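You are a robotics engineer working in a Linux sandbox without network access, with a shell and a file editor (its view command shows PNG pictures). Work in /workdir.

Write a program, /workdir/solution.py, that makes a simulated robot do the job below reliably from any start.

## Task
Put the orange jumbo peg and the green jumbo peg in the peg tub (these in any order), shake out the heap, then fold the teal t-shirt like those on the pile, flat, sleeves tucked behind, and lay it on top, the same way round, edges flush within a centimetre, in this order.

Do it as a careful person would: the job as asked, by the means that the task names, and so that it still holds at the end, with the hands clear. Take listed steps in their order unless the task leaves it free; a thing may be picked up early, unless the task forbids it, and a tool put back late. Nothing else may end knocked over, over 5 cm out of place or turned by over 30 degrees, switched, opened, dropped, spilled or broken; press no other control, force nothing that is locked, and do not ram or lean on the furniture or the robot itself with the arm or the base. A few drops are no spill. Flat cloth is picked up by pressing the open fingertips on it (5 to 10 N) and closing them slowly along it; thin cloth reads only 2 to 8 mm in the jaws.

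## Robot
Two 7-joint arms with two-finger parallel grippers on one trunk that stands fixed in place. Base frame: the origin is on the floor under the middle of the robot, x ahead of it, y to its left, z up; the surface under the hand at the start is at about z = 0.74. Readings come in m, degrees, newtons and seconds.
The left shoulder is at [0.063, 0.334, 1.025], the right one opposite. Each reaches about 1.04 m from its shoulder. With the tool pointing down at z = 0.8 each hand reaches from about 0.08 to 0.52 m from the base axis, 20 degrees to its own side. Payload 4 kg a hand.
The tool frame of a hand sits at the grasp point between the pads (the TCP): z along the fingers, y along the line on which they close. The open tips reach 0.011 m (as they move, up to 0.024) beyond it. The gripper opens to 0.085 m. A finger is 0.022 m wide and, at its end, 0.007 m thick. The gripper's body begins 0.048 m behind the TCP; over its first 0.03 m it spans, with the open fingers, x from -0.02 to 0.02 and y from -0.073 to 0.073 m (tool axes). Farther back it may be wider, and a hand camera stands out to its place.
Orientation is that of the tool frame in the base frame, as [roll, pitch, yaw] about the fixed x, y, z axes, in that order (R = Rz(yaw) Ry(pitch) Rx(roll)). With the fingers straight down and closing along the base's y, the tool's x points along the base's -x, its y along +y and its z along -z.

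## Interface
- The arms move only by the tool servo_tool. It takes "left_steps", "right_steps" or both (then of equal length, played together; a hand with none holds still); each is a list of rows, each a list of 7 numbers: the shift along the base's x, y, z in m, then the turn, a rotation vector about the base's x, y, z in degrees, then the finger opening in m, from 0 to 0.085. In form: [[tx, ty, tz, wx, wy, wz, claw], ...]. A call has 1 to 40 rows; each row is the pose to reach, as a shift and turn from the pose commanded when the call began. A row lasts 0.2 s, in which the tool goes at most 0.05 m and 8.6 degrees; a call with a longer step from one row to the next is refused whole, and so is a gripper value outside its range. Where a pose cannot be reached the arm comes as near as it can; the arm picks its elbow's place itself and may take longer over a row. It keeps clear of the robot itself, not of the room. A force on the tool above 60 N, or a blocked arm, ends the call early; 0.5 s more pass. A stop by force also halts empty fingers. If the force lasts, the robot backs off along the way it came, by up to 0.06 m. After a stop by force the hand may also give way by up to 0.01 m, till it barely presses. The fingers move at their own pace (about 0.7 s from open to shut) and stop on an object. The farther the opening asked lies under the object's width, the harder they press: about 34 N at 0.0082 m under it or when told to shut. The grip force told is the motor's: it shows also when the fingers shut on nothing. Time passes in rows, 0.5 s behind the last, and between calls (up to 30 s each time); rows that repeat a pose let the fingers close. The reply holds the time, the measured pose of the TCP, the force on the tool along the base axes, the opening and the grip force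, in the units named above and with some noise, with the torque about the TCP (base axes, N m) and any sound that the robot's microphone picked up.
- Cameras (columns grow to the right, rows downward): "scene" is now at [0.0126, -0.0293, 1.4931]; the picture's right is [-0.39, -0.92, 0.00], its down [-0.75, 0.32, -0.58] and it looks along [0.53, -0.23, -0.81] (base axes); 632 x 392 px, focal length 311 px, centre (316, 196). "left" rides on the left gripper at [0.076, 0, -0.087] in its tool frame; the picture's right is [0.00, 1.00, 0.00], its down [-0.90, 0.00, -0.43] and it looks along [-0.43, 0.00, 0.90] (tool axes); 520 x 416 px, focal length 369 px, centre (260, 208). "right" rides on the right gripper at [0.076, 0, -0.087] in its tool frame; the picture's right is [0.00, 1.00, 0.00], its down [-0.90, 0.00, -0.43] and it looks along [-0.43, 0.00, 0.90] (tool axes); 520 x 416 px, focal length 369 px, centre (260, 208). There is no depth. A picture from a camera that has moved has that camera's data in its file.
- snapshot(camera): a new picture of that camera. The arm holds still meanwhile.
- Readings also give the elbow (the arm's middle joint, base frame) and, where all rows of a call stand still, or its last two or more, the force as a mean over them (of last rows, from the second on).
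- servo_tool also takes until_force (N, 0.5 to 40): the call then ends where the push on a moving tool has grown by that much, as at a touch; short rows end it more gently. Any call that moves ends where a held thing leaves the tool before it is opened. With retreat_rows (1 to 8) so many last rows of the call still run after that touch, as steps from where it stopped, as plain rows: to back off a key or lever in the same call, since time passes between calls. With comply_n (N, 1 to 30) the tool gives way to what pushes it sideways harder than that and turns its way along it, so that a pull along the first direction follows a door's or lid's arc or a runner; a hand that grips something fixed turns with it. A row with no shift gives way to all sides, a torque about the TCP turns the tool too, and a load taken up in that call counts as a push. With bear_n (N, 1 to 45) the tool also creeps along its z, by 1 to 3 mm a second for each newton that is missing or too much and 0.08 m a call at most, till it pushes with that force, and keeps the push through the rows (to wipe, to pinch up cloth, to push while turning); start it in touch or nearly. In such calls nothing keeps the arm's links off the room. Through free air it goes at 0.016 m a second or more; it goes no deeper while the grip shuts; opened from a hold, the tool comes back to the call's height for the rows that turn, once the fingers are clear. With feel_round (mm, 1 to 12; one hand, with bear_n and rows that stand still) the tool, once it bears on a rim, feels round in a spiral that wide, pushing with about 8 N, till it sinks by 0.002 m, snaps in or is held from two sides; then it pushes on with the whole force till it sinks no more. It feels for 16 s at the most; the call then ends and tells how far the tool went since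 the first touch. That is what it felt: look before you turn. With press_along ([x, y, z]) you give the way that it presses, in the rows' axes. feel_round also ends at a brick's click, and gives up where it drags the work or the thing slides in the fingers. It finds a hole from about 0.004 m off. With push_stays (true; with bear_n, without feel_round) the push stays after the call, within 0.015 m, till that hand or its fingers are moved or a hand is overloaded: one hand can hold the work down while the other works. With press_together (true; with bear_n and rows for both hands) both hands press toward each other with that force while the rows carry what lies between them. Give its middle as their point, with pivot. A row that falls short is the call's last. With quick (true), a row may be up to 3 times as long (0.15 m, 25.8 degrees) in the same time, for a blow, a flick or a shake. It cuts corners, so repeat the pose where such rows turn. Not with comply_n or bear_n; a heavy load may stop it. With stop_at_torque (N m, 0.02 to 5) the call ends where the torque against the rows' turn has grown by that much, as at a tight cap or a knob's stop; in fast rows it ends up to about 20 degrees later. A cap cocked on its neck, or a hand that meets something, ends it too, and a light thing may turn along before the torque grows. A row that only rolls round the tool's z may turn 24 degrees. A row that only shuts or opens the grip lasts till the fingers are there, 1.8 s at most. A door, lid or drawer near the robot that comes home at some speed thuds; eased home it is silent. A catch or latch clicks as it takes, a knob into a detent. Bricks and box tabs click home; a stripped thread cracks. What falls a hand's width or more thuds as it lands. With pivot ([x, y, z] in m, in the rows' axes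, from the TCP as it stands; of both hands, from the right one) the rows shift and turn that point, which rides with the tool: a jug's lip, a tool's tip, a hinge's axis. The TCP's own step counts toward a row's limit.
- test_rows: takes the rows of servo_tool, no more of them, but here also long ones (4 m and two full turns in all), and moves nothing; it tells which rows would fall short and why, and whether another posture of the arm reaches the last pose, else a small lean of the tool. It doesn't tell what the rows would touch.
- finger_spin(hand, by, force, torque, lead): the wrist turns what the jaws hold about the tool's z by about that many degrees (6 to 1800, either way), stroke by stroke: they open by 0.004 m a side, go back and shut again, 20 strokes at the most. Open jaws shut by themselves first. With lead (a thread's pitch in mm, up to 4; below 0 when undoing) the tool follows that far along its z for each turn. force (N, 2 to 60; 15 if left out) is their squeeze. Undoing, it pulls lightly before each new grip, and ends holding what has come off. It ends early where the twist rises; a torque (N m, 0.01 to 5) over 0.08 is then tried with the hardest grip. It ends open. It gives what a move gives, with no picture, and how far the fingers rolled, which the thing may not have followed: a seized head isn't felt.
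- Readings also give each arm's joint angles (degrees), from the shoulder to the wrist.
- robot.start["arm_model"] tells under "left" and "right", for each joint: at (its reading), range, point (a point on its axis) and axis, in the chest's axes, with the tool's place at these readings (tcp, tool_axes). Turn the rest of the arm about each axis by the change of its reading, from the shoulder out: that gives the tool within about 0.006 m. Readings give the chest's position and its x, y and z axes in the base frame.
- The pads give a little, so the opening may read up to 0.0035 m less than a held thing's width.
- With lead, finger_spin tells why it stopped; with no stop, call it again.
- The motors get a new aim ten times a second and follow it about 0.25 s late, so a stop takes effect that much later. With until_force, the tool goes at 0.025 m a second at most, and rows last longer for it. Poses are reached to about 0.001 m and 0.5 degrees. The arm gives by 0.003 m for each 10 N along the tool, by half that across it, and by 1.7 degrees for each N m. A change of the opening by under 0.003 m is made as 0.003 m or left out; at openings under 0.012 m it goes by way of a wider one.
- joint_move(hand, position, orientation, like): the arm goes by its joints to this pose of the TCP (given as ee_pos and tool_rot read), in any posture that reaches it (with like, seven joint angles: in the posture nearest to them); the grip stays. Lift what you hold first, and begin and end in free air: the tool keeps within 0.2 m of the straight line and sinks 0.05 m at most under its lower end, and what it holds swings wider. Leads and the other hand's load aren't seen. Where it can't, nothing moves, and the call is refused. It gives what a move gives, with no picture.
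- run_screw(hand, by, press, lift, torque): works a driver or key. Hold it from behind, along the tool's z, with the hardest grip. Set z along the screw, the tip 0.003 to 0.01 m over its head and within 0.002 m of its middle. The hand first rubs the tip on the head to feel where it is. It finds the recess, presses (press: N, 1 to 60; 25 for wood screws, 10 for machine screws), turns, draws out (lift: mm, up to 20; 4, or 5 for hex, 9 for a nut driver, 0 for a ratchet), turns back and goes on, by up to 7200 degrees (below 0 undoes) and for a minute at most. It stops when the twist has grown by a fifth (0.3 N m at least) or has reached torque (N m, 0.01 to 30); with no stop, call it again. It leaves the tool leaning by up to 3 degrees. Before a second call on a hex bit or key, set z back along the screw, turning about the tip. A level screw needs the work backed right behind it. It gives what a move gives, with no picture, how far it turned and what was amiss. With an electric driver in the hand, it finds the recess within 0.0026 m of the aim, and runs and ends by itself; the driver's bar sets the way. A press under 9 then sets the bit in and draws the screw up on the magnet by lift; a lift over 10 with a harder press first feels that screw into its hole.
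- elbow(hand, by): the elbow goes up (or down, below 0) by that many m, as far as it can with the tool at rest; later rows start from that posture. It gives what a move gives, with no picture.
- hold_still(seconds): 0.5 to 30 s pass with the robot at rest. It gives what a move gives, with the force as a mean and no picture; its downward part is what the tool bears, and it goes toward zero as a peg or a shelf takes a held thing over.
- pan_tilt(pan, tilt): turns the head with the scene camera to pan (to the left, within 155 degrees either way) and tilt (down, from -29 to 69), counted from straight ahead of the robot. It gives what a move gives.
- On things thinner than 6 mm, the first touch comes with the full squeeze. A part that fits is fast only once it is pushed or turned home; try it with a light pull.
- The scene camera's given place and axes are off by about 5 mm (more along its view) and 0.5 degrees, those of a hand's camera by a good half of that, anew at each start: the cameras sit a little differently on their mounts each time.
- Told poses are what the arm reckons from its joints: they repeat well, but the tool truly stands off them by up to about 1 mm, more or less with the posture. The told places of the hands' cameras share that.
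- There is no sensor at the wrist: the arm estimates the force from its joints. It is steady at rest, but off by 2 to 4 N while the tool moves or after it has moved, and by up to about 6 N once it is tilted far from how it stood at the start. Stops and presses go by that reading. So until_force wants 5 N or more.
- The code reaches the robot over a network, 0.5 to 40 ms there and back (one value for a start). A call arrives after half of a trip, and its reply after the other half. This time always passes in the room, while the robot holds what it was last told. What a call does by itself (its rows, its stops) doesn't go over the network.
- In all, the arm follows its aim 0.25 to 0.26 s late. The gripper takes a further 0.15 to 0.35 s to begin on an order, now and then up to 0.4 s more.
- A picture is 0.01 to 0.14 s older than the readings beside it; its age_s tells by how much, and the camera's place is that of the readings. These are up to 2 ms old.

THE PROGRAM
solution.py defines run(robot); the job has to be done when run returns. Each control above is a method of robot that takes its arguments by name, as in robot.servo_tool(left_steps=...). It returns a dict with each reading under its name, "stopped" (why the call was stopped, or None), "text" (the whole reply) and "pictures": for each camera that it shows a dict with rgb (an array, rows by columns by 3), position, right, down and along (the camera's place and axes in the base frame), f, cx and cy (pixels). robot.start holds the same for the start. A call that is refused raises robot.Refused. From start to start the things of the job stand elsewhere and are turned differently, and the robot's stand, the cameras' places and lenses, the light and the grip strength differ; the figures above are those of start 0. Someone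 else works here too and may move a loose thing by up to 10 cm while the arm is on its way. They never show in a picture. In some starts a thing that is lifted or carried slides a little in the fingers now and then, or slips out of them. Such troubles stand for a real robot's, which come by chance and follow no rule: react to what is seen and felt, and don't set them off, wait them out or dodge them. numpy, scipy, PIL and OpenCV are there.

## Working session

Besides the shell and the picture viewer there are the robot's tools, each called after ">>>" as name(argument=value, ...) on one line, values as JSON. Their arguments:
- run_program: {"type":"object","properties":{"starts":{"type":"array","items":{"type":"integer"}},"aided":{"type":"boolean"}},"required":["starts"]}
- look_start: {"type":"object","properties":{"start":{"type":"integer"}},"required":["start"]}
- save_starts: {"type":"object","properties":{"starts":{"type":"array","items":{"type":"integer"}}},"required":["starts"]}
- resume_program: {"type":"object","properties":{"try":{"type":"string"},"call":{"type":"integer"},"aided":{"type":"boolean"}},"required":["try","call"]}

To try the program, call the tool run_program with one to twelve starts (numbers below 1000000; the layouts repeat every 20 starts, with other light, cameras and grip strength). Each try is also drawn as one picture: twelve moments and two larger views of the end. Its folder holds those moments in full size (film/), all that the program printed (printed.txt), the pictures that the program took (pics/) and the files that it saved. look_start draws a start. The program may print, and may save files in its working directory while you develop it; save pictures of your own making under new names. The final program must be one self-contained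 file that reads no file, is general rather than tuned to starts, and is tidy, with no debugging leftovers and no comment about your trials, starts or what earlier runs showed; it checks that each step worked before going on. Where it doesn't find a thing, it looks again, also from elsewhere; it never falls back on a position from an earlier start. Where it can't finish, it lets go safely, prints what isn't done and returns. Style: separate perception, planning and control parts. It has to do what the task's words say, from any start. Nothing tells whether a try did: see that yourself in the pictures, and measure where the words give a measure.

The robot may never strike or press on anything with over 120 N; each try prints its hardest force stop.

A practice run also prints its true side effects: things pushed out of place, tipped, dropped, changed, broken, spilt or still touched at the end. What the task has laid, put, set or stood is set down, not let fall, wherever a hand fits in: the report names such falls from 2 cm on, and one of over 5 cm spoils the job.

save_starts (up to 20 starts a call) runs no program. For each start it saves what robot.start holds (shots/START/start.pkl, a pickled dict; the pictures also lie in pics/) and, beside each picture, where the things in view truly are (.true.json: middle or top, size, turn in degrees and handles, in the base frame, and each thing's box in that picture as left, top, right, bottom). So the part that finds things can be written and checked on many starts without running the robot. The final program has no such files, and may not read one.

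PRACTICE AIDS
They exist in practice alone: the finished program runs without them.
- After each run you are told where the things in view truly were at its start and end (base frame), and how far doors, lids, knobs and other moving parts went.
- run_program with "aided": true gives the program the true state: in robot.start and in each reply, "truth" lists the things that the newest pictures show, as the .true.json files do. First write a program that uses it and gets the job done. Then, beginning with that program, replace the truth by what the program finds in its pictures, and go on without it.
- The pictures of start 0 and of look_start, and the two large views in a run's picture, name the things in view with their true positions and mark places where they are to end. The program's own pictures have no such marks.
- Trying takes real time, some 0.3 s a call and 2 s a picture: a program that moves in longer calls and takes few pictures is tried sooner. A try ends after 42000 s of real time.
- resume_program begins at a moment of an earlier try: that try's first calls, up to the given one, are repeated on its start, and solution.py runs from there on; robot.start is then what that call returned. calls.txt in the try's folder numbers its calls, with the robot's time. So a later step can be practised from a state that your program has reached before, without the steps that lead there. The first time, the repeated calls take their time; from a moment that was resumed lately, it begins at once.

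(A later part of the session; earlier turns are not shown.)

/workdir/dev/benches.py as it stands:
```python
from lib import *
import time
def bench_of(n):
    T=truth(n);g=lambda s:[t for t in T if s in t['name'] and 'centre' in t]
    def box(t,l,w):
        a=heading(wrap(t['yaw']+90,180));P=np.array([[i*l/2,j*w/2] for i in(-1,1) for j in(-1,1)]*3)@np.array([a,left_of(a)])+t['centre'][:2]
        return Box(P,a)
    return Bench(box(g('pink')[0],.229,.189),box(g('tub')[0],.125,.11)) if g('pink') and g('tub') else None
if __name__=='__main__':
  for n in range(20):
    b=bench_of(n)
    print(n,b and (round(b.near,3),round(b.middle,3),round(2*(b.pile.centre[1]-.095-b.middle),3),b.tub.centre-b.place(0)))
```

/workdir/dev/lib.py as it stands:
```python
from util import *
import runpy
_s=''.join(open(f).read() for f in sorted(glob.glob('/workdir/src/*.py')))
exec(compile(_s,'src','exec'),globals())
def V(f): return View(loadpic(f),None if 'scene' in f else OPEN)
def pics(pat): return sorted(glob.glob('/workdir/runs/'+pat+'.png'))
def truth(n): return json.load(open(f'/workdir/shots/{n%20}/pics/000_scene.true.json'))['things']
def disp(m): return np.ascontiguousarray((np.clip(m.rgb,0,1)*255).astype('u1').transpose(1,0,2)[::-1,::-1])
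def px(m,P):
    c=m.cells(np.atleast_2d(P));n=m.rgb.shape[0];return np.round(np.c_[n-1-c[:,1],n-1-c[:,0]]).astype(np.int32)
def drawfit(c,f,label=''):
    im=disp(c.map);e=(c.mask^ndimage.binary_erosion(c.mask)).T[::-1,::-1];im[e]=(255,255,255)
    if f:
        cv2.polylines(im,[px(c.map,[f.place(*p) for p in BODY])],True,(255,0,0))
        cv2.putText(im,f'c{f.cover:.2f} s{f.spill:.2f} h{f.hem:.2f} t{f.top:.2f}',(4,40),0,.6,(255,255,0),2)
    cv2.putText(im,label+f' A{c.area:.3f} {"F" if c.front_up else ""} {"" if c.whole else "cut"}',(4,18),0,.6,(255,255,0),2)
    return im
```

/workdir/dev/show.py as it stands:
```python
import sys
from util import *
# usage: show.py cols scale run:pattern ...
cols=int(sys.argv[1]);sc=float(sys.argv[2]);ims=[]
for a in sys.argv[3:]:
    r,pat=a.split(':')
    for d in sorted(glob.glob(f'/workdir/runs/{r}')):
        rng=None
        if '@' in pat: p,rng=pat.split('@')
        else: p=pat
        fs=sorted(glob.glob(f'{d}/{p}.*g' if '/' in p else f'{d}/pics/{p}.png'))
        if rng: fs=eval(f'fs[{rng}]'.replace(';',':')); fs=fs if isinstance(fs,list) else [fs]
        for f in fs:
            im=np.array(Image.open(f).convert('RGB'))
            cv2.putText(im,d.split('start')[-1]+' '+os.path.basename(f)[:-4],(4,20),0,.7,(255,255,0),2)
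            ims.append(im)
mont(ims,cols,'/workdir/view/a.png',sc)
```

View /workdir/view/a.png

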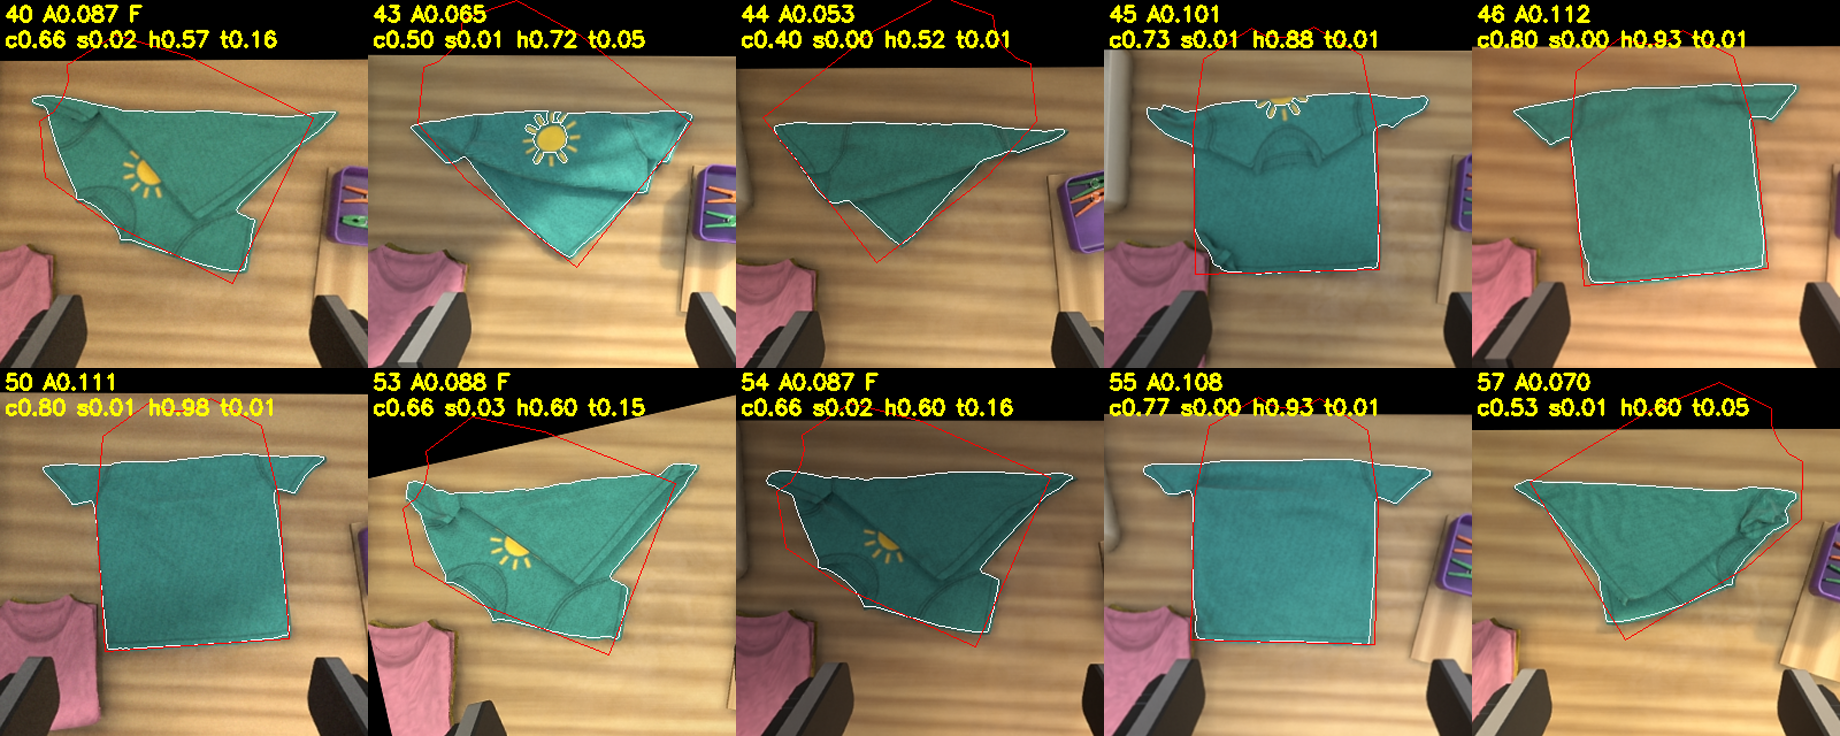

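View /workdir/runs/016_start44/film.png

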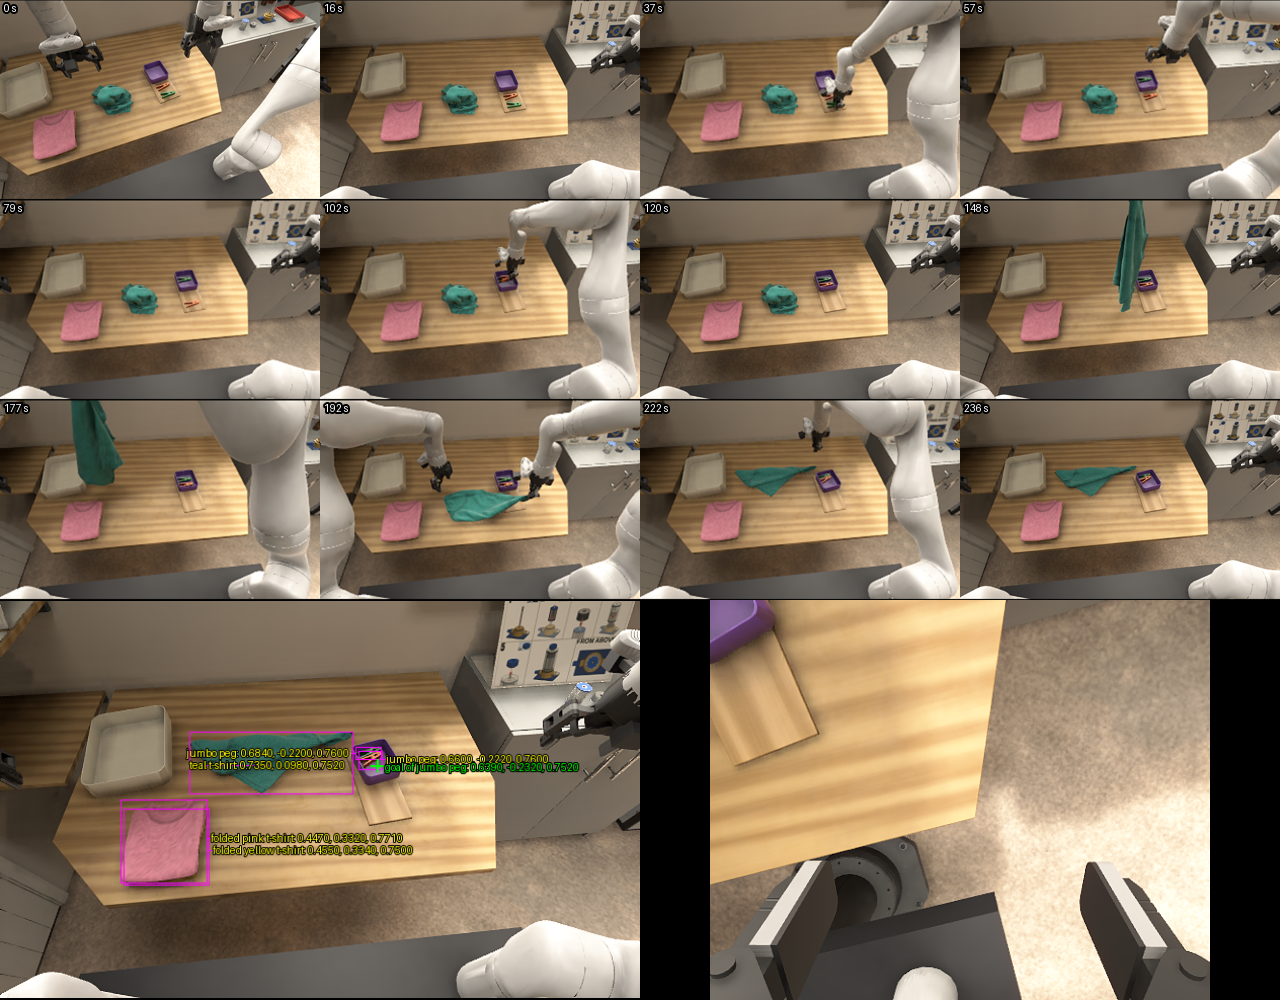

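```bash
cd /workdir; ls runs/011_start19/pics runs/013_start19/pics; sed -n '/^@dev/,$p' runs/011_start19/solution.py | head -70; sed -n '/^@dev/,$p' runs/013_start19/solution.py; cd dev; python3 benches.py
```

```text
runs/011_start19/pics:
166_scene.json
166_scene.png
171_right.json
171_right.png
179_scene.json
179_scene.png
184_right.json
184_right.png
186_scene.json
186_scene.png

runs/013_start19/pics:
190_scene.json
190_scene.png
197_scene.json
197_scene.png
199_scene.json
199_scene.png
200_left.json
200_left.png
201_right.json
201_right.png
203_scene.json
203_scene.png
204_left.json
204_left.png
210_left.json
210_left.png
212_scene.json
212_scene.png
@dev
def run(robot):
    K={h:Kinematics(robot.start,h) for h in HANDS};A=Arms(robot,K)
    YF={'left':-0.069,'right':-0.245}
    side_fold(A,robot,{'left':np.array([0.47,0.012]),'right':np.array([0.745,-0.303])},YF)
    home(A,['left']);look(A,robot,(0.58,-0.16));home(A)
    side_fold(A,robot,{'left':np.array([0.745,-0.02]),'right':np.array([0.46,-0.325])},YF)
    home(A,['left']);look(A,robot,(0.58,-0.16));home(A);robot.snapshot(camera='scene')
@dev
def run(robot):
    K={h:Kinematics(robot.start,h) for h in HANDS};A=Arms(robot,K)
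    S={'left':np.array([0.397,-0.092]),'right':np.array([0.394,-0.228])}
    W=[{h:Stop(at(S[h],0.745),0,True) for h in HANDS}]
    def pair(x,y,z,fav=0,d=0.069): W.append({h:Stop([x,y+SIDE[h]*d,z],0,False,[fav,0,-1]) for h in HANDS})
    pair(0.42,-0.16,0.82);pair(0.52,-0.16,1.02);pair(0.56,-0.14,1.17);pair(0.54,0.02,1.22);pair(0.485,0.181,1.21)
    Z=0.782
    pair(0.485,0.181,Z+0.385);pair(0.43,0.180,Z+0.36);pair(0.33,0.178,Z+0.285);pair(0.25,0.176,Z+0.21)
    pair(0.28,0.177,Z+0.175,-0.3);pair(0.35,0.179,Z+0.125,-0.6);pair(0.41,0.181,Z+0.065,-0.8);pair(0.435,0.182,Z+0.025,-0.8)
    pair(0.485,0.182,Z+0.025,-0.8);pair(0.50,0.182,Z+0.06,-0.3);pair(0.48,0.18,Z+0.15,0,0.10)
    T=plan(A,W)
    pinch(A,T[0],gap=0.045,n=5)
    A.go(*T[1:6],step=0.04,rest=2);robot.snapshot(camera='scene')
    A.go(*T[6:10],step=0.025);[robot.snapshot(camera=c) for c in ('scene','left','right')]
    A.go(*T[10:14],step=0.025);[robot.snapshot(camera=c) for c in ('scene','left')]
    A.set_gap(HANDS,0.025)
    A.go(*[{h:t[h].but(gap=0.025) for h in t} for t in T[14:]],step=0.02)
    park(A,['right','left']);look(A,robot,(0.40,0.18),'left',z=1.0);home(A);robot.snapshot(camera='scene')
0 (np.float64(0.284), np.float64(-0.151), np.float64(0.462), array([ 0.289, -0.286]))
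1 (np.float64(0.282), np.float64(-0.119), np.float64(0.413), array([ 0.295, -0.262]))
2 (np.float64(0.376), np.float64(-0.214), np.float64(0.462), array([ 0.304, -0.286]))
3 None
4 (np.float64(0.332), np.float64(0.036), np.float64(0.402), array([ 0.309, -0.256]))
5 (np.float64(0.342), np.float64(-0.091), np.float64(0.408), array([ 0.302, -0.259]))
6 (np.float64(0.282), np.float64(-0.215), np.float64(0.502), array([ 0.283, -0.306]))
7 (np.float64(0.282), np.float64(-0.159), np.float64(0.49), array([ 0.29, -0.3 ]))
8 (np.float64(0.283), np.float64(-0.027), np.float64(0.426), array([ 0.282, -0.268]))
9 (np.float64(0.288), np.float64(-0.063), np.float64(0.43), array([ 0.283, -0.271]))
10 (np.float64(0.434), np.float64(-0.138), np.float64(0.438), array([ 0.291, -0.275]))
11 (np.float64(0.397), np.float64(0.011), np.float64(0.446), array([ 0.299, -0.278]))
12 (np.float64(0.34), np.float64(-0.208), np.float64(0.475), array([ 0.286, -0.293]))
13 (np.float64(0.463), np.float64(-0.022), np.float64(0.488), array([ 0.255, -0.299]))
14 (np.float64(0.432), np.float64(-0.212), np.float64(0.496), array([ 0.286, -0.303]))
15 (np.float64(0.43), np.float64(-0.014), np.float64(0.42), array([ 0.302, -0.265]))
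16 (np.float64(0.383), np.float64(-0.098), np.float64(0.471), array([ 0.305, -0.291]))
17 (np.float64(0.382), np.float64(-0.215), np.float64(0.502), array([ 0.312, -0.307]))
18 (np.float64(0.333), np.float64(-0.084), np.float64(0.442), array([ 0.299, -0.277]))
19 (np.float64(0.243), np.float64(-0.176), np.float64(0.52), array([ 0.289, -0.315]))
```

```bash
cd /workdir; python3 dev/show.py 4 0.85 '011_start19:*' '013_start19:*'
```

```text
(no output)
```

View /workdir/view/a.png

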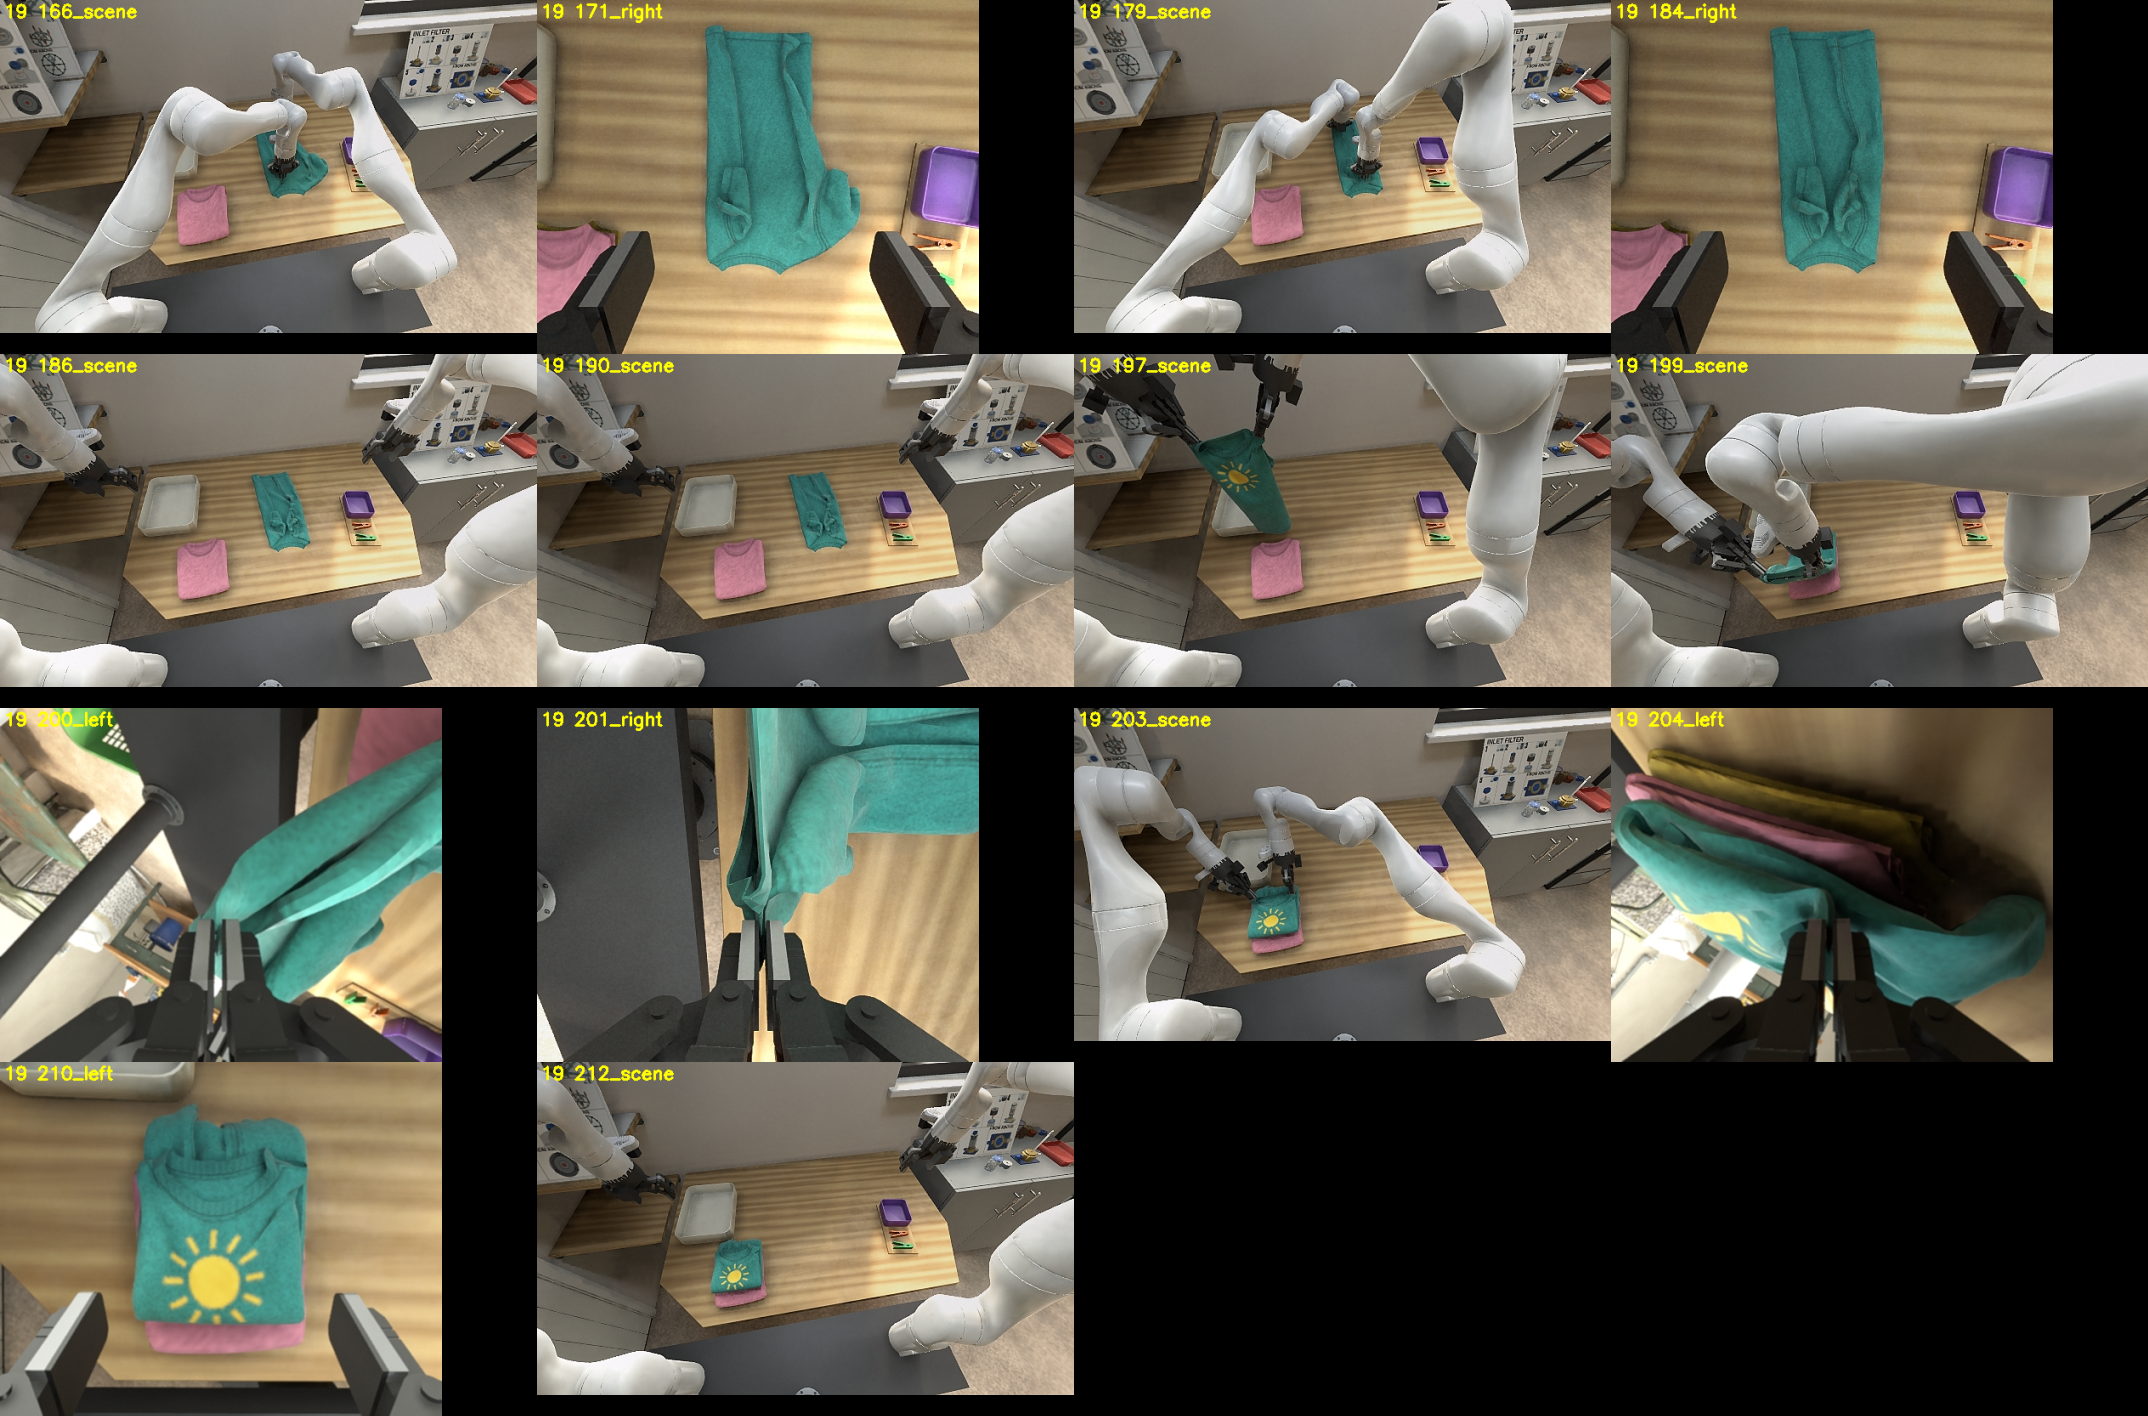

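```bash
cd /workdir; grep -n "def side_fold" -A32 runs/011_start19/solution.py; grep -n "def lift_lay\|def lay\|def hem" -A25 runs/010_start19/solution.py | head -60; sed -n '/^@dev/,$p' runs/010_start19/solution.py
```

```text
339:def side_fold(A,robot,S,YF,gap=0.04,allow=0.007):
340-    W=[]
341-    for a in (0,45,90,135,165,180):
342-        w={}
343-        for h,p in S.items():
344-            yf=YF[h];r=p[1]-yf;s=np.sign(r)
345-            y=yf+r*np.cos(np.radians(a))+s*allow*a/180
346-            w[h]=np.array([p[0],y,0.765+0.008*(a>0)+0.75*abs(r)*np.sin(np.radians(a))])
347-        W.append(w)
348-    T=tracks(A,{h:[w[h] for w in W] for h in HANDS},{h:[90]*6 for h in HANDS},[1]*6)
349-    pinch(A,T[0],gap=gap,n=5)
350-    A.go(*T[1:],step=0.025);robot.snapshot(camera='scene')
351-    A.set_gap(HANDS,0.03)
352-    A.go({h:A.pose[h].but(shift=[0,0.0,0.05]) for h in HANDS},{h:A.pose[h].but(shift=[0,0.0,0.15],gap=OPEN) for h in HANDS})
353-@dev
354-def run(robot):
355-    K={h:Kinematics(robot.start,h) for h in HANDS};A=Arms(robot,K)
356-    YF={'left':-0.069,'right':-0.245}
357-    side_fold(A,robot,{'left':np.array([0.47,0.012]),'right':np.array([0.745,-0.303])},YF)
358-    home(A,['left']);look(A,robot,(0.58,-0.16));home(A)
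359-    side_fold(A,robot,{'left':np.array([0.745,-0.02]),'right':np.array([0.46,-0.325])},YF)
360-    home(A,['left']);look(A,robot,(0.58,-0.16));home(A);robot.snapshot(camera='scene')
@dev
def run(robot):
    K={h:Kinematics(robot.start,h) for h in HANDS};A=Arms(robot,K)
    S={'left':np.array([0.655,-0.018]),'right':np.array([0.663,-0.281])}
    d=0.142
    def pair(c,z,d=d): return {h:at(np.array(c)+SIDE[h]*d*heading(90),z) for h in HANDS}
    W=[{h:at(S[h],0.765) for h in HANDS},pair((0.62,-0.15),0.88,0.133),pair((0.5,-0.16),1.1),pair((0.45,-0.16),1.27),pair((0.33,-0.16),1.20),pair((0.33,-0.16),1.16),pair((0.40,-0.16),1.13),pair((0.56,-0.16),0.95),pair((0.74,-0.16),0.785),pair((0.78,-0.16),0.775)]
    T=tracks(A,{h:[w[h] for w in W] for h in HANDS},{h:[90]*10 for h in HANDS},[1]+[0]*9)
    pinch(A,T[0],gap=0.04,n=5)
    A.go(T[1],T[2],T[3]);robot.snapshot(camera='scene')
    shake(A,HANDS,a=0.08);robot.snapshot(camera='scene')
    A.go(*T[4:7],step=0.035)
    A.go(*T[7:],step=0.035);robot.snapshot(camera='scene')
    A.set_gap(HANDS,0.04)
    A.go({h:A.pose[h].but(shift=[0.01,0.0,0.05]) for h in HANDS},{h:A.pose[h].but(shift=[0,0.0,0.15],gap=OPEN) for h in HANDS})
    park(A);robot.snapshot(camera='scene');overview(A,robot,(0.55,-0.16))
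```

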